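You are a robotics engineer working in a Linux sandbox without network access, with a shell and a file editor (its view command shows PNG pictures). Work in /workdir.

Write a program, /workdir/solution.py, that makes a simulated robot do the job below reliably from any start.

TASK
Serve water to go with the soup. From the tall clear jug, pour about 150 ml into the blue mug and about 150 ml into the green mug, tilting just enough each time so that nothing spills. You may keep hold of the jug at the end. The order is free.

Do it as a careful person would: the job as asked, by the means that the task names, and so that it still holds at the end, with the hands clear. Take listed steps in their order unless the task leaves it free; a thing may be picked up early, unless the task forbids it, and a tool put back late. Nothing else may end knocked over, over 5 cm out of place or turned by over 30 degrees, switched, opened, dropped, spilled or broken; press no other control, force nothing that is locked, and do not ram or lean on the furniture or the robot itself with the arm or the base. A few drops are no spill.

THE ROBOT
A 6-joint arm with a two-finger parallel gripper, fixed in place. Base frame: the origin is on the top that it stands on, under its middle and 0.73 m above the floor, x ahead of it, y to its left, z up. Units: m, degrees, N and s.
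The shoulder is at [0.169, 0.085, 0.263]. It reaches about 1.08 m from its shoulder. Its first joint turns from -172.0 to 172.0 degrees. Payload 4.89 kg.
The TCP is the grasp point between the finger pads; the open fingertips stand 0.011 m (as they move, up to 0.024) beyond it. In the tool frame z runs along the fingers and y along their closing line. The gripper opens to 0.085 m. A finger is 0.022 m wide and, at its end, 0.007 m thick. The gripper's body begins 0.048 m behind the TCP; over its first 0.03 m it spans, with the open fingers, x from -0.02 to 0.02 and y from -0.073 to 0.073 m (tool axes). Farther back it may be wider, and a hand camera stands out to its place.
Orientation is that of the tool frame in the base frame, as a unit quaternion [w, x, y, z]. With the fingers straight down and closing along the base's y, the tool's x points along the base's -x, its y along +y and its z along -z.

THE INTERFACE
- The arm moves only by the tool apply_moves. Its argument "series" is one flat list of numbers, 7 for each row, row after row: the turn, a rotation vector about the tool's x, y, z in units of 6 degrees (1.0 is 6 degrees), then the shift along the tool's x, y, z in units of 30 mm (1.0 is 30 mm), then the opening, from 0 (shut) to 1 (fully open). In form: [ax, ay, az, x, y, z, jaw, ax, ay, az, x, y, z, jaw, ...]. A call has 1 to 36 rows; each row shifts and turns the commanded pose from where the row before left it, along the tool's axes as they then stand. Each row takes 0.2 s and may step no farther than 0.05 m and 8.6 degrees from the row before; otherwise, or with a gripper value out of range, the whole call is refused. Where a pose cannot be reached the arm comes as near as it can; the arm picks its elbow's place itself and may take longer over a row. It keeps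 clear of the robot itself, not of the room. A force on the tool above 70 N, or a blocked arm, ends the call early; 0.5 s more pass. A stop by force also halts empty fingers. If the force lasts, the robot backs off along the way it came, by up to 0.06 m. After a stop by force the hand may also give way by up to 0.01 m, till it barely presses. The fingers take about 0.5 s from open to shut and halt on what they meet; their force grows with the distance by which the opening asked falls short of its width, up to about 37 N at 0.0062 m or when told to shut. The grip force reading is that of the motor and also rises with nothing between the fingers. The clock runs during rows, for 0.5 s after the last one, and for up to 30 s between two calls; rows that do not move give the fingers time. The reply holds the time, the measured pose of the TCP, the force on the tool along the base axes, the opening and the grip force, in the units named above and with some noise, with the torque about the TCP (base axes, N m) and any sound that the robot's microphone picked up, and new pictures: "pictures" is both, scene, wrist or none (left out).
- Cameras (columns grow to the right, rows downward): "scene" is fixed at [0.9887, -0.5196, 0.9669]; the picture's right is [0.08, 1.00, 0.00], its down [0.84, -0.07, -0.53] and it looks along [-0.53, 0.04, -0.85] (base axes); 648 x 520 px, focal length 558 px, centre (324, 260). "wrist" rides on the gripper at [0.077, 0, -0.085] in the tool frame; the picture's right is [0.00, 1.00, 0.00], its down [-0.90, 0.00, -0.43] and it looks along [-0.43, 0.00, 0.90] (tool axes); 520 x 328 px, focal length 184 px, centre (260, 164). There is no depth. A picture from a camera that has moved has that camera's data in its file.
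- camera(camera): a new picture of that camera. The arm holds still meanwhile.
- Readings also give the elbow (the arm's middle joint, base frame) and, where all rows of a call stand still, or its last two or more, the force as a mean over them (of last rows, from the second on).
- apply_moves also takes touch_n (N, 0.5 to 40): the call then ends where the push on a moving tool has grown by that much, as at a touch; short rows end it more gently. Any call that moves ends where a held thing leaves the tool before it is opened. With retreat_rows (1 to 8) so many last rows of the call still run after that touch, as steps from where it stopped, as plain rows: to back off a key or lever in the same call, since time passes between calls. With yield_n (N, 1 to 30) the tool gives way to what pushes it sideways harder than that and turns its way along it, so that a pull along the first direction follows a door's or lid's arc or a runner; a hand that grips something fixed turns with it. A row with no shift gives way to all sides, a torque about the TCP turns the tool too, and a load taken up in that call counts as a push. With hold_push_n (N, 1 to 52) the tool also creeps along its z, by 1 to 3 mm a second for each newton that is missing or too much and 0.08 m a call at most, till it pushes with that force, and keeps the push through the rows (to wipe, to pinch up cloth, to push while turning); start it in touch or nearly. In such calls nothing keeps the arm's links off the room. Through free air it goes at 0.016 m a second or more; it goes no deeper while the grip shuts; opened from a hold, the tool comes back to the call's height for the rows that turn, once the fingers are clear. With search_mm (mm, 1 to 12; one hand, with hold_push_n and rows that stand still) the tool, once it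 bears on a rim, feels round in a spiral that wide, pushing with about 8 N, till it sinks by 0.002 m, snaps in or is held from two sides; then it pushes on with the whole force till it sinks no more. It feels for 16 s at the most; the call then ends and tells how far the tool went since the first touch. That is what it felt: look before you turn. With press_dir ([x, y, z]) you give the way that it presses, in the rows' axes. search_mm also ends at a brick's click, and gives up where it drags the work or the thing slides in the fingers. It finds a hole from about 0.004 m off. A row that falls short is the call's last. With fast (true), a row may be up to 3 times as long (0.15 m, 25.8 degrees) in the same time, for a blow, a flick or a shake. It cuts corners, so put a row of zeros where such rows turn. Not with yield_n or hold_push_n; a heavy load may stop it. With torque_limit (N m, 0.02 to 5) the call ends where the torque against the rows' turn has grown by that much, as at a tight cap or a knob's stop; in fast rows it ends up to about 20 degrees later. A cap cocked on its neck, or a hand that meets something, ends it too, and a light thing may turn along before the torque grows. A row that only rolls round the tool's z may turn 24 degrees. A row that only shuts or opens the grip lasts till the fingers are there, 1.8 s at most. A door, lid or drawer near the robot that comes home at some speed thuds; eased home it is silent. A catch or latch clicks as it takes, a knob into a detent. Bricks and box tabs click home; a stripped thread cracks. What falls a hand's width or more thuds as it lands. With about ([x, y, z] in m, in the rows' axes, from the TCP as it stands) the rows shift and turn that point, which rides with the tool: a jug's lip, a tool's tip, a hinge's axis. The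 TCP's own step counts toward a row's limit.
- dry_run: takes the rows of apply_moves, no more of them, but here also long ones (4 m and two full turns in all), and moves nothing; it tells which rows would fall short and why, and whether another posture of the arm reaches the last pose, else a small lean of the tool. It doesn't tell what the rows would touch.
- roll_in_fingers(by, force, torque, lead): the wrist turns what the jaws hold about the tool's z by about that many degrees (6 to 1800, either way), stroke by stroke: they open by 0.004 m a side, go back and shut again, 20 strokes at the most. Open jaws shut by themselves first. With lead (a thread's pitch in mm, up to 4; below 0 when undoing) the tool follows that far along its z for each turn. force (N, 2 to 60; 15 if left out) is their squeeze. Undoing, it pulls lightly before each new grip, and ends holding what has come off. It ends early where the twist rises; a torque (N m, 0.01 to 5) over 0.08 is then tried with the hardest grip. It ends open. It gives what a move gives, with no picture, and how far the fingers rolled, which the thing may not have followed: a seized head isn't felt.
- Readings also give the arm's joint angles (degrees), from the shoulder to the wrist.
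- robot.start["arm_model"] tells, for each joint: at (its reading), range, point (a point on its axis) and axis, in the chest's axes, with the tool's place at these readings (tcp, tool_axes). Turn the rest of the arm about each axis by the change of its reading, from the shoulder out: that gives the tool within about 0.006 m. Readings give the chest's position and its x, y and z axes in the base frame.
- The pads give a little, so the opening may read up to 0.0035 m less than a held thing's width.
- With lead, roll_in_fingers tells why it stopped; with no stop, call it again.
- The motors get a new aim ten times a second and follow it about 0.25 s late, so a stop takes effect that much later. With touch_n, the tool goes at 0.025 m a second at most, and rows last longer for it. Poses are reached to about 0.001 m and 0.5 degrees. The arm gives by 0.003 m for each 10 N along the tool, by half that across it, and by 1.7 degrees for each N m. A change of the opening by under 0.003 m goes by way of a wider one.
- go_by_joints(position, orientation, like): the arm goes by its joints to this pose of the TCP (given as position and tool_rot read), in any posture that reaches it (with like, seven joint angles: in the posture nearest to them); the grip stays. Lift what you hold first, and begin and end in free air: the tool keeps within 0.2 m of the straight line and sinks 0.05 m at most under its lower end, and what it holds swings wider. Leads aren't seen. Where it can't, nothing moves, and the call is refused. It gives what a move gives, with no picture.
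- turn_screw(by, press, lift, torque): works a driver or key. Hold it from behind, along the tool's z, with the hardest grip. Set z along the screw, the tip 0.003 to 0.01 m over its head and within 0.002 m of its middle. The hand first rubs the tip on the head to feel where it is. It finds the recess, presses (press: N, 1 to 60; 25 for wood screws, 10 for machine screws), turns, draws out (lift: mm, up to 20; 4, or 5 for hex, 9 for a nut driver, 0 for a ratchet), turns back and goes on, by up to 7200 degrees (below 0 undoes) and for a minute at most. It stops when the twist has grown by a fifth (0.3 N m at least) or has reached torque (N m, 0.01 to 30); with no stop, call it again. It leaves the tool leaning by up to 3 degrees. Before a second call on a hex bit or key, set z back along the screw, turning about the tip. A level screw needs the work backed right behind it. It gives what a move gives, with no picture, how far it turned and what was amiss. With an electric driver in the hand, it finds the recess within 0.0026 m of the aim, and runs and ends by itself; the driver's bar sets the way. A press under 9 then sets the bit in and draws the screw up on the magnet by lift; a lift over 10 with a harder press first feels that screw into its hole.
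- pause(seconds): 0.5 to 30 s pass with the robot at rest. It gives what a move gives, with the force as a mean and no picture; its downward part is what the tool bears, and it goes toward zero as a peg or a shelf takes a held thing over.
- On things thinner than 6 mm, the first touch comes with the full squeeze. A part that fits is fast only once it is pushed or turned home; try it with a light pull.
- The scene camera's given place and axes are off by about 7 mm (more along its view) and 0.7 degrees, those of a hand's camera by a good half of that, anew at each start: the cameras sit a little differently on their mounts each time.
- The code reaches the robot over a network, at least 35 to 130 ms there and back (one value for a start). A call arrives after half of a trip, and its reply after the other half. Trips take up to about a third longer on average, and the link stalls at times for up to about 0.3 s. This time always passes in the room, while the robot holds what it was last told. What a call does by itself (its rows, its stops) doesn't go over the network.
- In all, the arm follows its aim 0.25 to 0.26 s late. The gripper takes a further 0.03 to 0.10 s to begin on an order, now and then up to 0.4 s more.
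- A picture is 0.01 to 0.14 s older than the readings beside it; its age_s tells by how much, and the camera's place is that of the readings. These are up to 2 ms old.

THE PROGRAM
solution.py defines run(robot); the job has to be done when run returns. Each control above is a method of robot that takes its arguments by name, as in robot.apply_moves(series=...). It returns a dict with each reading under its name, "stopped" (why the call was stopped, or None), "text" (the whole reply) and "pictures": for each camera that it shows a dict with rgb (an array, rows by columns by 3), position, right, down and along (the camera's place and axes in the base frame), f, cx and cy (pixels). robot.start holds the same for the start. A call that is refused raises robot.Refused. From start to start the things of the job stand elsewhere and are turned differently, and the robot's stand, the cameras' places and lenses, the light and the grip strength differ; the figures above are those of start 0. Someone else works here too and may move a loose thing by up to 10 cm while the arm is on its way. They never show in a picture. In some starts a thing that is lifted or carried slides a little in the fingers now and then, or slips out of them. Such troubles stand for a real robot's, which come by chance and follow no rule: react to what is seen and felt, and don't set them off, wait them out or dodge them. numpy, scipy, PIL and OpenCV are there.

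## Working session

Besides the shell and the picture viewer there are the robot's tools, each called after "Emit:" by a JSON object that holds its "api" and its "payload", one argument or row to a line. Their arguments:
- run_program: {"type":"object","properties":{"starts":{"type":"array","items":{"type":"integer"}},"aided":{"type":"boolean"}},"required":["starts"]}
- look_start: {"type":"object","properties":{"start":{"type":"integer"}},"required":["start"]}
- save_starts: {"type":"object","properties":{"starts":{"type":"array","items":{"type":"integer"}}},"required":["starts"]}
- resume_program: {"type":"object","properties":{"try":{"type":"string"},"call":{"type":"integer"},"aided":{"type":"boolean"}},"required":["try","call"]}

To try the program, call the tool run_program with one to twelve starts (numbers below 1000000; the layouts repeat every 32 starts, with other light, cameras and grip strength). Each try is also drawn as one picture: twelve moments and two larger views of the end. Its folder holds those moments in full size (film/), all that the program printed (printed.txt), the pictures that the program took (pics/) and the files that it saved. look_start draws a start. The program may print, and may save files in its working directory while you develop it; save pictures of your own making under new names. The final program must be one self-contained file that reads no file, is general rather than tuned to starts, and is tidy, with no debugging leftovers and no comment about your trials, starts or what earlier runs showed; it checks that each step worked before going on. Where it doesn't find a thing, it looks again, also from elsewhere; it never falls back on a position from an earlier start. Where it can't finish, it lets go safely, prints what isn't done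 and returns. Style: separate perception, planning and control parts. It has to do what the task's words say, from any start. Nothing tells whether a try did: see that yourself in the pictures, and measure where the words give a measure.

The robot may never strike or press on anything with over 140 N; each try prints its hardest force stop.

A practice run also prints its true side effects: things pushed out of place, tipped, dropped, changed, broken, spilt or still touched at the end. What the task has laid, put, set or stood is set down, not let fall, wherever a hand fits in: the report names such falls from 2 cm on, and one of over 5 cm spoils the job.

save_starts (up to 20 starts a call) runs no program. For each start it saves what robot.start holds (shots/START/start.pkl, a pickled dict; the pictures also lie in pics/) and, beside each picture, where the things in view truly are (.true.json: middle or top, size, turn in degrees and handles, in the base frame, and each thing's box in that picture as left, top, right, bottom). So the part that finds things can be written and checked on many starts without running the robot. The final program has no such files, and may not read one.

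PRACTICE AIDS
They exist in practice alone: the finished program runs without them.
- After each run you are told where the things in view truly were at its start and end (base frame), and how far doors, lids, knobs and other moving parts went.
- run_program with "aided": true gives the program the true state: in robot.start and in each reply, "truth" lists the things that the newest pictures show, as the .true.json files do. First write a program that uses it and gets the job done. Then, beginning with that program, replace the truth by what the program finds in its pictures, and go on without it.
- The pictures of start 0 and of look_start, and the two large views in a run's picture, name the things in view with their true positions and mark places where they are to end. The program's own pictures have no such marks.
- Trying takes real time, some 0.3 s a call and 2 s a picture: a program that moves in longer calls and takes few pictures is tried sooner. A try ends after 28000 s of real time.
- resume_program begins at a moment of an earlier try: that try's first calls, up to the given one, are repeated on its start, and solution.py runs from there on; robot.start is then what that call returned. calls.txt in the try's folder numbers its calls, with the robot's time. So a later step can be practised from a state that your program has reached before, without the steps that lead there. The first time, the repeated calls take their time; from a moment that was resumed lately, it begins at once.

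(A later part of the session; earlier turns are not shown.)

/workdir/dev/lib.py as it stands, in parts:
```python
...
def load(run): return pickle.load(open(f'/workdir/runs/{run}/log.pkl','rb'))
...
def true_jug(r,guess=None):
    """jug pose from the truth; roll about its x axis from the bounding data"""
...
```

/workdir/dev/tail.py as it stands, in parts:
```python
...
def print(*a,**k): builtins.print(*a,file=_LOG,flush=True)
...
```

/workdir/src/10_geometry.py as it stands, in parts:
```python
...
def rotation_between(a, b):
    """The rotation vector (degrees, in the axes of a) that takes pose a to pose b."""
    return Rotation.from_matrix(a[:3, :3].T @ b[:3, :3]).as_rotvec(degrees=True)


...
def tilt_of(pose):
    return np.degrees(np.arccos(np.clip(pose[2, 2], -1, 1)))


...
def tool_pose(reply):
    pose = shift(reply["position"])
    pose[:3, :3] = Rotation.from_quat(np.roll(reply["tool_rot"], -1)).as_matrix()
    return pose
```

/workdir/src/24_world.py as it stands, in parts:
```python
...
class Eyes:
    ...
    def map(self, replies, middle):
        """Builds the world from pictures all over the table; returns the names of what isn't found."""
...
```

Emit:
{"api": "run_program", "payload": {
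  "starts": [0,1,2,5,8,11,13,16,23,25,27,30],
  "aided": true
}}

```text
start 0: the program ran to its end; ended at 405 s after 138 calls; force stops 0; side effects: none; picture: runs/012_start0/film.png
truly, at the start (base frame, m): water jug middle [0.694, -0.651, 0.105], turned -30.0 degrees; mug middle [0.441, -0.458, 0.048], turned -83.0 degrees; mug middle [0.361, -0.252, 0.048], turned 61.0 degrees
truly, at the end (base frame, m): water jug middle [0.62, -0.52, 0.105], turned 45.0 degrees; mug middle [0.441, -0.458, 0.048], turned -83.0 degrees; mug middle [0.361, -0.252, 0.048], turned 61.0 degrees
151 157

start 1: the program ran to its end; ended at 379 s after 128 calls; force stops 0; side effects: none; picture: runs/012_start1/film.png
truly, at the start (base frame, m): water jug middle [0.729, -0.762, 0.105], turned -119.0 degrees; mug middle [0.564, -0.448, 0.048], turned -24.0 degrees; mug middle [0.406, -0.299, 0.048], turned -68.0 degrees; marrow piece middle [0.105, -0.577, 0.094], turned 135.0 degrees; marrow piece middle [0.117, -0.594, 0.094], turned 135.0 degrees; marrow piece middle [0.088, -0.559, 0.094], turned 135.0 degrees; marrow piece middle [0.121, -0.614, 0.094], turned 135.0 degrees; green pepper piece middle [0.104, -0.622, 0.094], turned 135.0 degrees; marrow piece middle [0.125, -0.637, 0.093], turned 135.0 degrees; marrow piece middle [0.059, -0.564, 0.093], turned 135.0 degrees; tomato piece middle [0.077, -0.592, 0.091], turned 135.0 degrees; marrow piece middle [0.049, -0.546, 0.094], turned 135.0 degrees; tomato piece middle [0.081, -0.622, 0.095], turned 135.0 degrees; bread slice middle [0.138, -0.508, 0.039]; bread slice middle [0.162, -0.541, 0.03]; marrow piece middle [0.103, -0.669, 0.092], turned 135.0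 degrees
truly, at the end (base frame, m): water jug middle [0.262, -0.173, 0.105], turned 75.0 degrees; mug middle [0.564, -0.448, 0.048], turned -24.0 degrees; mug middle [0.406, -0.299, 0.048], turned -68.0 degrees
157 150

start 2: the program ran to its end; ended at 351 s after 112 calls; force stops 0; side effects: none; picture: runs/012_start2/film.png
truly, at the start (base frame, m): water jug middle [0.641, -0.669, 0.105], turned 50.0 degrees; mug middle [0.311, -0.444, 0.048], turned -54.0 degrees; mug middle [0.18, -0.273, 0.048], turned -25.0 degrees; soup spoon middle [0.175, -0.592, 0.038], turned 132.0 degrees; soup bowl middle [0.195, -0.61, 0.028], turned 135.0 degrees; bread slice middle [0.091, -0.541, 0.03]; marrow piece middle [0.032, -0.669, 0.092], turned 135.0 degrees; bread slice middle [0.067, -0.508, 0.039]; tomato piece middle [0.006, -0.592, 0.091], turned 135.0 degrees; bread plate middle [0.085, -0.503, 0.019], turned 135.0 degrees
truly, at the end (base frame, m): water jug middle [0.496, -0.492, 0.105], turned 151.0 degrees; mug middle [0.311, -0.444, 0.048], turned -54.0 degrees; mug middle [0.18, -0.273, 0.048], turned -25.0 degrees; soup bowl middle [0.195, -0.61, 0.028], turned 135.0 degrees; soup spoon middle [0.175, -0.592, 0.038], turned 132.0 degrees
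156 149

start 5: the program ran to its end; ended at 492 s after 150 calls; force stops 0; side effects: spilled 78 ml or g; something was spilt; picture: runs/012_start5/film.png
truly, at the start (base frame, m): water jug middle [0.719, -0.636, 0.105], turned 121.0 degrees; mug middle [0.414, -0.479, 0.048], turned -31.0 degrees; mug middle [0.24, -0.159, 0.048], turned -130.0 degrees; soup spoon middle [0.175, -0.521, 0.038], turned 132.0 degrees; soup bowl middle [0.195, -0.54, 0.028], turned 135.0 degrees; bread slice middle [0.091, -0.47, 0.03]; bread slice middle [0.067, -0.437, 0.039]; bread plate middle [0.085, -0.432, 0.019], turned 135.0 degrees; tomato piece middle [0.006, -0.521, 0.091], turned 135.0 degrees; bread slice middle [0.035, -0.422, 0.029]
truly, at the end (base frame, m): water jug middle [0.397, -0.331, 0.105], turned 17.0 degrees; mug middle [0.414, -0.479, 0.048], turned -31.0 degrees; mug middle [0.24, -0.159, 0.048], turned -130.0 degrees
159 110

start 8: the program ran to its end; ended at 405 s after 136 calls; force stops 0; side effects: none; picture: runs/012_start8/film.png
truly, at the start (base frame, m): water jug middle [0.472, -0.666, 0.105], turned 44.0 degrees; mug middle [0.357, -0.513, 0.048], turned -60.0 degrees; mug middle [0.214, -0.323, 0.048], turned -127.0 degrees
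truly, at the end (base frame, m): water jug middle [0.582, -0.566, 0.105], turned 15.0 degrees; mug middle [0.357, -0.513, 0.048], turned -60.0 degrees; mug middle [0.214, -0.323, 0.048], turned -127.0 degrees
149 152

start 11: the program ran to its end; ended at 142 s after 75 calls; force stops 0; side effects: none; picture: runs/012_start11/film.png
truly, at the start (base frame, m): water jug middle [0.786, -0.704, 0.105], turned 41.0 degrees; mug middle [0.688, -0.557, 0.048], turned -49.0 degrees; mug middle [0.508, -0.373, 0.048], turned -139.0 degrees; marrow piece middle [0.069, -0.541, 0.094], turned 135.0 degrees; marrow piece middle [0.014, -0.511, 0.094], turned 135.0 degrees; marrow piece middle [0.023, -0.529, 0.093], turned 135.0 degrees; tomato piece middle [0.041, -0.556, 0.091], turned 135.0 degrees; tomato piece middle [0.045, -0.587, 0.095], turned 135.0 degrees; tomato piece middle [-0.006, -0.558, 0.092], turned 135.0 degrees; pumpkin piece middle [-0.023, -0.535, 0.092], turned 135.0 degrees; marrow piece middle [0.09, -0.602, 0.093], turned 135.0 degrees; onion piece middle [-0.029, -0.567, 0.093], turned 135.0 degrees; cabbage piece middle [-0.023, -0.589, 0.095], turned 135.0 degrees; tomato piece middle [0.014, -0.612, 0.09], turned 135.0 degrees; marrow piece middle [0.068, -0.633, 0.092], turned 135.0 degrees; onion piece middle [-0.052, -0.554, 0.093], turned 135.0 degrees
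truly, at the end (base frame, m): water jug middle [0.786, -0.704, 0.105], turned 41.0 degrees; mug middle [0.688, -0.557, 0.048], turned -49.0 degrees; mug middle [0.508, -0.373, 0.048], turned -139.0 degrees
0 0

start 13: the program ran to its end; ended at 426 s after 153 calls; force stops 0; side effects: none; picture: runs/012_start13/film.png
truly, at the start (base frame, m): water jug middle [0.582, -0.671, 0.105], turned 40.0 degrees; mug middle [0.448, -0.514, 0.048], turned 27.0 degrees; mug middle [0.551, -0.411, 0.048], turned -121.0 degrees; marrow piece middle [0.069, -0.541, 0.094], turned 135.0 degrees; marrow piece middle [0.085, -0.579, 0.094], turned 135.0 degrees; green pepper piece middle [0.069, -0.586, 0.094], turned 135.0 degrees; marrow piece middle [0.023, -0.529, 0.093], turned 135.0 degrees; tomato piece middle [0.045, -0.587, 0.095], turned 135.0 degrees; tomato piece middle [0.041, -0.556, 0.091], turned 135.0 degrees; marrow piece middle [0.014, -0.511, 0.094], turned 135.0 degrees; marrow piece middle [0.09, -0.602, 0.093], turned 135.0 degrees; marrow piece middle [-0.003, -0.583, 0.095], turned 135.0 degrees; tomato piece middle [-0.006, -0.558, 0.092], turned 135.0 degrees; marrow piece middle [0.068, -0.633, 0.092], turned 135.0 degrees; pumpkin piece middle [-0.023, -0.535, 0.092], turned 135.0 degrees; marrow piece middle [-0.035, -0.519, 0.095], turned 135.0 degrees
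truly, at the end (base frame, m): water jug middle [0.432, -0.354, 0.105], turned 33.0 degrees; mug middle [0.448, -0.514, 0.048], turned 27.0 degrees; mug middle [0.551, -0.411, 0.048], turned -121.0 degrees
143 156

start 16: the program ran to its end; ended at 38 s after 19 calls; force stops 0; side effects: none; picture: runs/012_start16/film.png
truly, at the start (base frame, m): water jug middle [0.407, -0.721, 0.105], turned 128.0 degrees; mug middle [0.51, -0.563, 0.048], turned 97.0 degrees; mug middle [0.528, -0.369, 0.048], turned -3.0 degrees; soup spoon middle [0.246, -0.592, 0.038], turned 132.0 degrees; soup bowl middle [0.265, -0.61, 0.028], turned 135.0 degrees; marrow piece middle [0.117, -0.594, 0.094], turned 135.0 degrees; marrow piece middle [0.105, -0.577, 0.094], turned 135.0 degrees; bread slice middle [0.138, -0.508, 0.039]; marrow piece middle [0.121, -0.614, 0.094], turned 135.0 degrees; bread slice middle [0.162, -0.541, 0.03]; marrow piece middle [0.088, -0.559, 0.094], turned 135.0 degrees; bread plate middle [0.156, -0.503, 0.019], turned 135.0 degrees; marrow piece middle [0.125, -0.637, 0.093], turned 135.0 degrees; green pepper piece middle [0.104, -0.622, 0.094], turned 135.0 degrees; tomato piece middle [0.077, -0.592, 0.091], turned 135.0 degrees; bread slice middle [0.106, -0.493, 0.029]
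truly, at the end (base frame, m): water jug middle [0.407, -0.721, 0.105], turned 128.0 degrees; mug middle [0.51, -0.563, 0.048], turned 97.0 degrees; mug middle [0.528, -0.369, 0.048], turned -3.0 degrees; tumbler middle [0.495, -0.849, 0.046], turned 135.0 degrees; steel ladle middle [0.25, -0.88, 0.012], turned -81.0 degrees; side plate middle [0.248, -0.799, 0.011], turned 135.0 degrees; bottle cap middle [0.076, -0.78, 0.137], turned 132.0 degrees; soup bowl middle [0.265, -0.61, 0.028], turned 135.0 degrees; soup spoon middle [0.246, -0.592, 0.038], turned 132.0 degrees; marrow piece middle [0.125, -0.637, 0.093], turned 135.0 degrees; marrow piece middle [0.103, -0.669, 0.092], turned 135.0 degrees; marrow piece middle [0.121, -0.614, 0.094], turned 135.0 degrees; marrow piece middle [0.083, -0.697, 0.095], turned 135.0 degrees; cabbage piece middle [0.094, -0.653, 0.096], turned 135.0 degrees; green pepper piece middle [0.104, -0.622, 0.094], turned 135.0 degrees; marrow piece middle [0.117, -0.594, 0.094], turned 135.0 degrees
0 0

start 23: the program ran to its end; ended at 423 s after 142 calls; force stops 0; side effects: spilled 79 ml or g; something was spilt; picture: runs/012_start23/film.png
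truly, at the start (base frame, m): water jug middle [0.432, -0.701, 0.105], turned 139.0 degrees; mug middle [0.542, -0.508, 0.048], turned -92.0 degrees; mug middle [0.423, -0.394, 0.048], turned -124.0 degrees
truly, at the end (base frame, m): water jug middle [0.663, -0.636, 0.105], turned 30.0 degrees; mug middle [0.542, -0.508, 0.048], turned -92.0 degrees; mug middle [0.423, -0.394, 0.048], turned -124.0 degrees
112 0

start 25: the program ran to its end; ended at 591 s after 204 calls; force stops 0; side effects: none; picture: runs/012_start25/film.png
truly, at the start (base frame, m): water jug middle [0.633, -0.509, 0.105], turned -132.0 degrees; mug middle [0.349, -0.344, 0.048], turned -99.0 degrees; mug middle [0.189, -0.286, 0.048], turned -31.0 degrees; soup spoon middle [0.21, -0.557, 0.038], turned 132.0 degrees; soup bowl middle [0.23, -0.575, 0.028], turned 135.0 degrees; bread slice middle [0.126, -0.505, 0.03]; bread slice middle [0.103, -0.473, 0.039]; tomato piece middle [0.041, -0.556, 0.091], turned 135.0 degrees; marrow piece middle [0.068, -0.633, 0.092], turned 135.0 degrees; bread plate middle [0.12, -0.467, 0.019], turned 135.0 degrees; bread slice middle [0.071, -0.457, 0.029]
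truly, at the end (base frame, m): water jug middle [0.524, -0.45, 0.105], turned -46.0 degrees; mug middle [0.349, -0.344, 0.048], turned -99.0 degrees; mug middle [0.189, -0.286, 0.048], turned -31.0 degrees
140 3

start 27: the program ran to its end; ended at 316 s after 103 calls; force stops 0; side effects: none; picture: runs/012_start27/film.png
truly, at the start (base frame, m): water jug middle [0.704, -0.702, 0.105], turned -154.0 degrees; mug middle [0.457, -0.621, 0.048], turned -104.0 degrees; mug middle [0.359, -0.311, 0.048], turned -25.0 degrees; marrow piece middle [0.049, -0.546, 0.094], turned 135.0 degrees; marrow piece middle [0.059, -0.564, 0.093], turned 135.0 degrees; pumpkin piece middle [0.012, -0.57, 0.092], turned 135.0 degrees; tomato piece middle [0.077, -0.592, 0.091], turned 135.0 degrees; tomato piece middle [0.029, -0.593, 0.092], turned 135.0 degrees; bottle cap middle [-0.111, -0.592, 0.143], turned 131.0 degrees; tomato piece middle [0.081, -0.622, 0.095], turned 135.0 degrees; cabbage piece middle [0.013, -0.624, 0.095], turned 135.0 degrees; marrow piece middle [0.125, -0.637, 0.093], turned 135.0 degrees; bread slice middle [0.138, -0.508, 0.039]; tomato piece middle [0.05, -0.647, 0.09], turned 135.0 degrees; bread slice middle [0.106, -0.493, 0.029]; green pepper piece middle [-0.006, -0.645, 0.094], turned 135.0 degrees
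truly, at the end (base frame, m): water jug middle [0.475, -0.463, 0.105], turned -120.0 degrees; mug middle [0.457, -0.621, 0.048], turned -104.0 degrees; mug middle [0.359, -0.311, 0.048], turned -25.0 degrees; soup spoon middle [0.246, -0.592, 0.038], turned 132.0 degrees; soup bowl middle [0.265, -0.61, 0.028], turned 135.0 degrees; bread slice middle [0.162, -0.541, 0.03]; bread slice middle [0.138, -0.508, 0.039]; bread plate middle [0.156, -0.503, 0.019], turned 135.0 degrees; tomato piece middle [0.077, -0.592, 0.091], turned 135.0 degrees; marrow piece middle [0.103, -0.669, 0.092], turned 135.0 degrees; marrow piece middle [0.059, -0.564, 0.093], turned 135.0 degrees
160 149

start 30: the program ran to its end; ended at 522 s after 177 calls; force stops 0; side effects: none; picture: runs/012_start30/film.png
truly, at the start (base frame, m): water jug middle [0.704, -0.749, 0.105], turned -129.0 degrees; mug middle [0.475, -0.666, 0.048], turned -142.0 degrees; mug middle [0.209, -0.305, 0.048], turned 156.0 degrees; soup spoon middle [0.21, -0.557, 0.038], turned 132.0 degrees; soup bowl middle [0.23, -0.575, 0.028], turned 135.0 degrees; bread slice middle [0.103, -0.473, 0.039]; bread slice middle [0.126, -0.505, 0.03]; bread plate middle [0.12, -0.467, 0.019], turned 135.0 degrees; tomato piece middle [0.041, -0.556, 0.091], turned 135.0 degrees; bread slice middle [0.071, -0.457, 0.029]; marrow piece middle [0.023, -0.529, 0.093], turned 135.0 degrees; marrow piece middle [0.068, -0.633, 0.092], turned 135.0 degrees; onion piece middle [0.038, -0.638, 0.093], turned 135.0 degrees; tomato piece middle [0.014, -0.612, 0.09], turned 135.0 degrees
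truly, at the end (base frame, m): water jug middle [0.464, -0.431, 0.105], turned -46.0 degrees; mug middle [0.475, -0.666, 0.048], turned -142.0 degrees; mug middle [0.209, -0.305, 0.048], turned 156.0 degrees; soup bowl middle [0.23, -0.575, 0.028], turned 135.0 degrees; soup spoon middle [0.21, -0.557, 0.038], turned 132.0 degrees
158 6
```

```bash
cd /workdir/runs; for s in 5 11 16 23 25 30; do echo "== $s"; cut -c1-150 012_start$s/out.txt | awk '!seen[$0]++' | tr '\n' '|' | sed 's/real=[0-9]* //g' | cut -c1-1500; echo; done; tail -4 012_start0/out.txt
```

```text
== 5
#0 t=0 survey|#14 t=23 look_closely|#19 t=38 take G7|#27 t=56 shove Shove(G7,-10.00,0.00)|#29 t=60 let_go|#29 t=60 stand_up|#37 t=75 look_closely|#42 t=85 take G0|#50 t=107 lift Lift(G0,1.00)|#55 t=121 fill blue|#55 t=121 come_over blue|#78 t=213 fill green|#78 t=213 come_over green|Stopping, as the jug gives no more water.|#129 t=430 let_go|#129 t=430 set_down|   stopped: stopped in row 18: the force on the tool changed by as much as was asked; the commanded pose now lies on the row's line,|#136 t=464 stand_up|The blue mug has had 159 ml.|The green mug has had 110 ml: not done.|

== 11
#0 t=0 survey|Stopping, as the jug can't be found.|#74 t=142 let_go|The blue mug has had 0 ml: not done.|The green mug has had 0 ml: not done.|

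== 16
#0 t=0 survey|#14 t=23 look_closely|Stopping, as there is no room to take the jug.|#19 t=38 let_go|The blue mug has had 0 ml: not done.|The green mug has had 0 ml: not done.|

== 23
#0 t=0 survey|#14 t=22 look_closely|#19 t=37 take G9|#27 t=59 shove Shove(G9,-140.00,0.00)|#34 t=79 let_go|#34 t=79 stand_up|#42 t=95 look_closely|#47 t=107 take G0|#55 t=130 lift Lift(G0,0.50)|#60 t=145 fill blue|#60 t=145 come_over blue|Stopping, as the jug gives no more water.|#117 t=372 let_go|#117 t=372 set_down|   stopped: stopped in row 20: the force on the tool changed by as much as was asked; the commanded pose now lies on the row's line,|#122 t=390 stand_up|The blue mug has had 112 ml: not done.|The green mug has had 0 ml: not done.|

== 25
#0 t=0 survey|#14 t=25 look_closely|#19 t=40 take G2|#27 t=57 shove Shove(G2,0.00,0.08)|#30 t=64 let_go|#30 t=64 stand_up|#48 t=88 look_closely|#53 t=99 take G2|#61 t=116 shove Shove(G2,-40.00,0.00)|#64 t=123 let_go|#64 t=123 stand_up|#72 t=138 look_closely|#77 t=149 take G1|#85 t=173 lift Lift(G1,0.50)|#90 t=187 fill blue|#90 t=187 come_over blue|#130 t=334 fill green|#130 t=334 come_over green|Stopping, as the jug gives no more water.|#180 t=538 let_go|#180 t=538 set_down|   stopped: stopped in row 21: the force on the tool changed by as much as was asked; the commanded pose now lies on the row's line,|#186 t=562 stand_up|The blue mug has had 140 ml.|The green mug has had 3 ml: not done.|

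== 30
#0 t=0 survey|#14 t=22 look_closely|#19 t=37 take G17|#27 t=58 shove Shove(G17,-50.00,0.00)|#31 t=68 let_go|#31 t=68 stand_up|#45 t=89 look_closely|#50 t=99 take G1|#58 t=123 lift Lift(G1,0.50)|#63 t=137 fill blue|#63 t=137 come_over blue|#102 t=272 fill green|#102 t=272 come_over green|Stopping, as the jug gives no more water.|#150 t=472 let_go|#150 t=472 set_down|   stopped: stopped in row 19: the force on the tool changed by as much as was asked; the commanded pose now lies on the row's line,|#155 t=488 stand_up|The blue mug has had 158 ml.|The green mug has had 6 ml: not done.|

   stopped: stopped in row 21: the force on the tool changed by as much as was asked; the commanded pose now lies on the row's line,
#120 t=375 real=2155 stand_up
The blue mug has had 151 ml.
The green mug has had 157 ml.
```

```bash
cd /workdir/dev; cat > a1.py <<'E'
from lib import *
def tj(r):
    try: return true_jug(r)
    except (IndexError,KeyError): return None
def trace(run,a,b,every=1):
    L=load(run)
    for i,r in list(enumerate(L))[a:b:every]:
        J=tj(r); T=tool_pose(r); o='%d t%.0f %s'%(i,r['time'],r.get('call','')[:5]+('*' if r.get('pictures') else ''))
        if J is not None and r.get('grip') is not None:
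            H=np.linalg.inv(J)@T; o+=' tilt %.1f'%tilt_of(J)+' H'+str((H[:3,3]*1000).round().astype(int))+str(rotation_between(r['grip'],H).round().astype(int))
            if r['hold'] is not None: o+=' bel %.1f'%tilt_of(r['aim']@np.linalg.inv(r['hold']))
        print(o,'F',np.round(r.get('mean force',r['contact_force']),1),'T',np.round(r['wrist_torque'],2),'gap',r['finger_gap'],int(r['finger_force']))
if __name__=='__main__': trace(sys.argv[1],*map(int,sys.argv[2:]))
E
python a1.py 012_start23 53 80; python a1.py 012_start23 80 120 4; python a1.py 012_start30 62 110 3; python - <<'E'
import pickle
L=pickle.load(open('/workdir/runs/012_start0/log.pkl','rb'))
print([r['stopped'] for r in L if r.get('stopped')])
E
```

```text
53 t128 apply tilt 0.0 H[103  -8 142][-1  0  0] F [ 0.1 -0.9 -0.3] T [-0.03 -0.01 -0.01] gap 0.0385 0
54 t128 apply tilt 0.0 H[103  -8 143][-1  0  0] F [ 0.1 -0.1 -0.1] T [0.   0.   0.01] gap 0.0213 0
55 t130 apply tilt 0.1 H[104  -8 143][0 0 0] F [ 0.6 -0.  -0.1] T [ 0.02 -0.29 -0.02] gap 0.0154 22
56 t134 apply tilt 16.9 H[103  -7 142][-1  0  0] bel 17.0 F [-0.5 -0.3 -9.4] T [-0.09 -0.53  0.01] gap 0.0154 21
57 t138 apply tilt 32.9 H[104  -8 143][-1  0  1] bel 34.0 F [  1.1  -0.1 -12.5] T [-0.08 -0.45 -0.03] gap 0.0154 21
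58 t142 apply tilt 43.7 H[104 -14 141][-1  2  0] bel 44.0 F [  0.2  -0.6 -14.1] T [-0.17 -0.35  0.03] gap 0.0163 16
59 t144 pause tilt 43.7 H[104 -14 141][-1  2  0] bel 44.0 F [ -0.1   0.3 -14.2] T [-0.2  -0.36 -0.01] gap 0.0163 17
60 t145 apply* tilt 43.7 H[104 -14 141][-1  2  0] bel 44.0 F [ -0.1   0.1 -14.4] T [-0.18 -0.38  0.  ] gap 0.0163 17
61 t153 apply tilt 44.0 H[104 -22 142][ 0 -2  0] bel 44.0 F [  0.5  -0.5 -14. ] T [-0.06 -0.43 -0.01] gap 0.0133 15
62 t154 apply* tilt 44.0 H[104 -23 142][ 0 -2  0] bel 44.0 F [  0.1  -0.1 -14.2] T [-0.1  -0.42  0.  ] gap 0.0133 15
63 t157 apply tilt 56.0 H[104 -23 143][-1 -2  1] bel 58.0 F [  0.7  -0.1 -14.8] T [-0.23 -0.15 -0.01] gap 0.0128 15
64 t173 pause tilt 56.0 H[104 -23 143][-1 -2  1] bel 58.0 F [  0.    0.  -14.2] T [-0.23 -0.15 -0.01] gap 0.0128 16
65 t174 apply* tilt 56.0 H[104 -23 143][-1 -2  1] bel 58.0 F [ -0.    0.2 -14.3] T [-0.23 -0.13 -0.05] gap 0.0128 16
66 t176 apply tilt 63.8 H[103 -23 144][-4  1  2] bel 65.2 F [ -0.3  -0.6 -15. ] T [-0.36  0.04 -0.01] gap 0.0127 16
67 t179 apply tilt 64.7 H[103 -22 145][-4  4  3] bel 67.2 F [  0.2   0.5 -13.9] T [-0.33  0.08  0.01] gap 0.0128 15
68 t182 pause tilt 64.7 H[103 -22 145][-4  4  3] bel 67.2 F [ -0.1  -0.2 -14.2] T [-0.3   0.12 -0.02] gap 0.0128 15
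69 t184 apply tilt 64.8 H[103 -22 145][-5  3  5] bel 68.5 F [ -0.7  -0.3 -14.5] T [-0.32  0.1   0.  ] gap 0.0131 16
70 t187 pause tilt 64.8 H[103 -22 145][-5  4  5] bel 68.5 F [ -0.1   0.2 -14.2] T [-0.29  0.09 -0.03] gap 0.0131 16
71 t189 apply tilt 65.5 H[102 -22 145][-5  4  5] bel 69.8 F [  0.1  -0.6 -14.9] T [-0.32  0.15 -0.02] gap 0.0131 16
72 t192 pause tilt 61.3 H[105 -25 147][ 2 -3  9] bel 69.8 F [ -0.   -0.1 -14.2] T [-0.41 -0.03 -0.02] gap 0.0118 16
73 t194 apply tilt 63.2 H[105 -25 147][ 1 -2  9] bel 71.1 F [  0.3  -0.2 -14.2] T [-0.42  0.03  0.01] gap 0.0118 16
74 t197 pause tilt 63.2 H[106 -25 147][ 1 -2  9] bel 71.1 F [ -0.1   0.1 -14.2] T [-0.47 -0.01  0.  ] gap 0.0118 16
75 t199 apply tilt 64.0 H[105 -25 147][ 1 -2  9] bel 72.4 F [ -0.2  -0.1 -13.6] T [-0.48  0.06  0.  ] gap 0.0118 16
76 t202 pause tilt 64.0 H[105 -25 147][ 1 -2  9] bel 72.4 F [  0.1   0.1 -14.3] T [-0.41  0.06  0.  ] gap 0.0118 16
77 t204 apply tilt 65.3 H[105 -25 147][ 1 -2  9] bel 73.7 F [  0.    0.3 -13.6] T [-0.48  0.07  0.01] gap 0.0118 16
78 t207 pause tilt 65.3 H[105 -25 147][ 1 -2  9] bel 73.7 F [  0.    0.1 -14.3] T [-0.43  0.1   0.01] gap 0.0118 16
79 t209 apply tilt 66.1 H[105 -25 147][ 1 -2 10] bel 75.0 F [  0.5   0.1 -14. ] T [-0.45  0.08  0.02] gap 0.0123 16
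80 t212 pause tilt 66.1 H[105 -25 147][ 1 -2 10] bel 75.0 F [  0.1   0.1 -14.3] T [-0.48  0.09  0.03] gap 0.0123 16
84 t222 pause tilt 66.1 H[105 -24 149][ 0  0 12] bel 77.6 F [  0.   -0.2 -14.3] T [-0.46  0.14  0.02] gap 0.0132 15
88 t232 pause tilt 66.0 H[104 -25 149][-1  0 15] bel 80.2 F [ -0.   -0.2 -14.2] T [-0.47  0.09 -0.01] gap 0.0139 15
92 t242 pause tilt 67.9 H[104 -24 150][ 0  1 16] bel 82.8 F [ -0.1  -0.2 -14.2] T [-0.45  0.15 -0.01] gap 0.0147 15
96 t252 pause tilt 69.8 H[105 -24 150][ 0  0 16] bel 85.4 F [ -0.1   0.1 -14. ] T [-0.51  0.21  0.01] gap 0.0151 15
100 t262 pause tilt 71.1 H[104 -25 149][ 0 -1 18] bel 88.0 F [  0.1   0.1 -13.4] T [-0.56  0.21  0.03] gap 0.0151 14
104 t274 pause tilt 71.8 H[104 -25 150][ 1 -1 19] bel 89.8 F [ -0.1  -0.  -13.3] T [-0.53  0.23  0.01] gap 0.0153 14
108 t288 pause tilt 71.9 H[105 -26 150][ 1 -2 20] bel 91.6 F [  0.    0.  -13.1] T [-0.56  0.26 -0.02] gap 0.0165 14
112 t324 apply tilt 40.7 H[103 -24 157][ 0  1 18] bel 58.0 F [  0.   -0.9 -13.7] T [-0.15 -0.34  0.  ] gap 0.0124 16
116 t368 pause tilt 37.8 H[102 -25 159][ 0 -1 21] bel 58.0 F [  0.   -0.  -13.1] T [-0.13 -0.45 -0.04] gap 0.0123 16
62 t136 pause tilt 44.5 H[103  10 141][2 2 0] bel 44.0 F [  0.    0.2 -14.2] T [-0.14  0.31  0.04] gap 0.0157 20
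65 t145 apply* tilt 44.6 H[103  17 141][2 0 0] bel 44.0 F [ -0.2  -0.3 -14. ] T [-0.33  0.21  0.02] gap 0.0157 16
68 t165 apply* tilt 57.9 H[104  16 141][2 2 0] bel 58.0 F [  0.2   0.4 -14.6] T [-0.17 -0.11  0.01] gap 0.0157 16
71 t172 pause tilt 66.5 H[104  17 141][ 3  2 -1] bel 67.2 F [  0.   -0.  -14.2] T [-0.04 -0.29 -0.01] gap 0.0157 16
74 t179 apply tilt 68.7 H[104  17 142][ 2  2 -1] bel 69.8 F [ -0.2  -0.3 -13.8] T [-0.03 -0.35 -0.01] gap 0.016 16
77 t188 pause tilt 68.7 H[103  16 142][ 3  3 -2] bel 71.1 F [  0.2  -0.  -14.1] T [ 0.01 -0.38 -0.01] gap 0.016 16
80 t194 apply tilt 68.8 H[103  16 143][ 3  3 -5] bel 73.7 F [ -1.1   0.8 -14.2] T [-0.01 -0.33  0.  ] gap 0.0161 15
83 t202 pause tilt 69.3 H[103  17 143][ 3  3 -5] bel 75.0 F [  0.   -0.1 -14.1] T [ 0.02 -0.37  0.03] gap 0.0168 16
86 t209 apply tilt 70.7 H[103  16 143][ 3  2 -7] bel 77.6 F [ -0.5   0.  -13.4] T [ 0.04 -0.37  0.02] gap 0.0172 15
89 t218 pause tilt 70.7 H[103  16 143][ 3  3 -8] bel 78.9 F [ -0.    0.1 -13.5] T [ 0.04 -0.36 -0.01] gap 0.0177 15
92 t224 apply tilt 71.6 H[102  16 144][  3   3 -10] bel 81.5 F [ -0.7  -0.5 -14.1] T [ 0.04 -0.4   0.  ] gap 0.0181 16
95 t234 pause tilt 72.7 H[103  16 143][  3   4 -10] bel 82.4 F [ -0.1  -0.  -13.1] T [ 0.06 -0.37  0.01] gap 0.0181 16
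98 t243 apply tilt 73.7 H[103  16 143][  3   3 -10] bel 83.6 F [  0.   -0.4 -13.1] T [ 0.06 -0.41  0.  ] gap 0.0181 16
101 t269 pause tilt 54.7 H[103  18 143][ 4  1 -3] bel 58.0 F [ -0.   -0.  -12.6] T [-0.18 -0.03 -0.03] gap 0.0158 16
104 t284 apply tilt 43.1 H[103  18 144][ 5  3 -1] bel 44.0 F [ -0.1  -0.6 -13.5] T [-0.03 -0.34  0.  ] gap 0.0166 15
107 t304 pause tilt 54.8 H[103  18 144][ 5  3 -3] bel 57.9 F [  0.   -0.  -12.7] T [ 0.16 -0.07  0.02] gap 0.0159 15
["stopped in row 21: the force on the tool changed by as much as was asked; the commanded pose now lies on the row's line, as far along as the tool got"]
```

View /workdir/runs/012_start23/film.png

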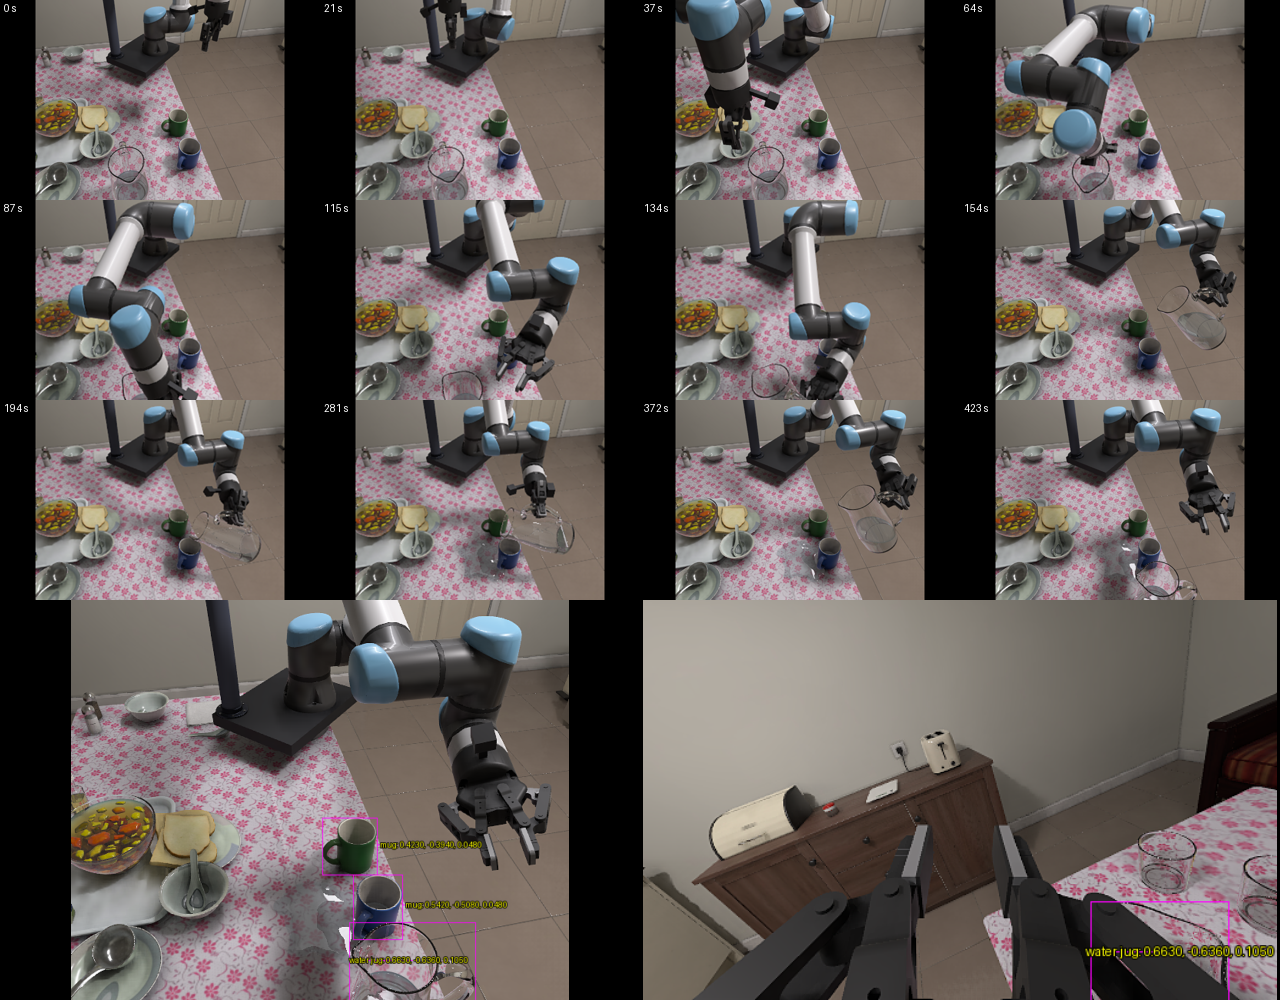

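```bash
cd /workdir/dev; cat > a2.py <<'E'
from a1 import *
for run in sys.argv[1:]:
    L=load(run); o=[]; last=None
    for i,r in enumerate(L):
        if r.get('grip') is None or r['hold'] is None or abs(r['grip'][2,2])>0.1: continue
        J=tj(r)
        if J is None: continue
        H=np.linalg.inv(J)@tool_pose(r); s=np.sign(r['grip'][1,2]); v=np.array([s*H[1,3]*1000,H[2,3]*1000,-s*rotation_between(r['grip'],H)[2],r['finger_force']])
        tq=-s*np.array(r['wrist_torque'])@tool_pose(r)[:3,2]
        if last is None or (np.abs(v-last)>[3,3,3,3.5]).any():
            o.append('t%d(%d°,%.2f) d%d z%d p%d F%d'%(r['time'],tilt_of(J),tq,*v.round())); last=v
    print(run[4:],' | '.join(o[:11]))
E
python a2.py 012_start{0,1,2,5,8,13,23,25,27,30}
```

```text
start0 t119(16°,0.22) d5 z141 p0 F37 | t396(0°,0.00) d5 z142 p1 F0
start1 t114(16°,0.16) d4 z141 p0 F43 | t370(0°,0.01) d4 z142 p2 F0
start2 t65(16°,0.25) d6 z141 p0 F23 | t341(0°,-0.03) d6 z143 p1 F0
start5 t110(17°,0.38) d5 z141 p1 F26 | t128(44°,0.32) d9 z141 p0 F26 | t193(53°,0.07) d11 z145 p6 F23 | t219(41°,0.35) d20 z145 p4 F19 | t256(63°,-0.20) d25 z149 p11 F21 | t289(69°,-0.41) d24 z150 p15 F19 | t340(77°,-0.48) d24 z151 p18 F20 | t353(48°,0.08) d25 z151 p14 F20 | t376(75°,-0.51) d25 z153 p20 F19 | t382(46°,0.10) d25 z154 p16 F20 | t404(73°,-0.47) d25 z154 p22 F20
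start8 t116(16°,0.36) d3 z142 p1 F43 | t126(44°,0.33) d6 z141 p0 F43 | t136(43°,0.34) d11 z141 p0 F39 | t181(70°,-0.37) d15 z142 p2 F36 | t191(69°,-0.39) d21 z146 p5 F38 | t395(0°,0.04) d23 z145 p5 F0
start13 t168(15°,0.09) d4 z141 p1 F39 | t285(44°,0.29) d8 z141 p0 F38 | t359(56°,-0.03) d14 z142 p2 F34 | t387(45°,0.27) d19 z142 p0 F32 | t417(0°,0.04) d19 z143 p1 F0
start23 t134(16°,0.53) d7 z142 p0 F21 | t142(43°,0.35) d14 z141 p0 F17 | t152(43°,0.34) d22 z142 p0 F16 | t178(64°,-0.23) d22 z145 p3 F16 | t191(61°,-0.18) d25 z147 p9 F17 | t222(66°,-0.35) d24 z149 p12 F15 | t239(67°,-0.36) d24 z150 p15 F16 | t268(71°,-0.39) d25 z150 p19 F14 | t295(42°,0.25) d25 z155 p17 F17 | t317(66°,-0.40) d25 z157 p25 F15 | t323(40°,0.22) d24 z157 p18 F16
start25 t176(16°,0.07) d4 z142 p1 F22 | t184(43°,0.35) d12 z141 p0 F17 | t243(69°,-0.32) d12 z142 p3 F18 | t263(71°,-0.33) d12 z142 p6 F18 | t333(42°,0.36) d13 z144 p3 F17 | t350(53°,0.02) d17 z145 p5 F16 | t372(66°,-0.31) d18 z146 p9 F15 | t392(68°,-0.29) d17 z149 p12 F14 | t395(49°,-0.09) d26 z166 p32 F16 | t442(58°,-0.37) d25 z167 p35 F16 | t538(27°,0.55) d23 z165 p22 F14
start27 t66(17°,0.45) d6 z141 p1 F41 | t173(45°,0.29) d17 z141 p0 F35 | t180(44°,0.27) d22 z142 p1 F36 | t306(0°,0.02) d24 z144 p2 F0
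start30 t126(16°,0.17) d3 z141 p1 F21 | t130(29°,0.18) d4 z145 p5 F22 | t134(44°,0.39) d10 z141 p-1 F20 | t143(44°,0.36) d17 z141 p0 F16 | t189(68°,-0.34) d17 z142 p4 F16 | t209(70°,-0.34) d16 z143 p7 F16 | t235(72°,-0.38) d16 z143 p10 F16 | t253(54°,0.05) d18 z143 p3 F16 | t316(68°,-0.31) d16 z145 p7 F16 | t341(71°,-0.40) d17 z146 p11 F15 | t349(47°,-0.10) d26 z168 p36 F16
```

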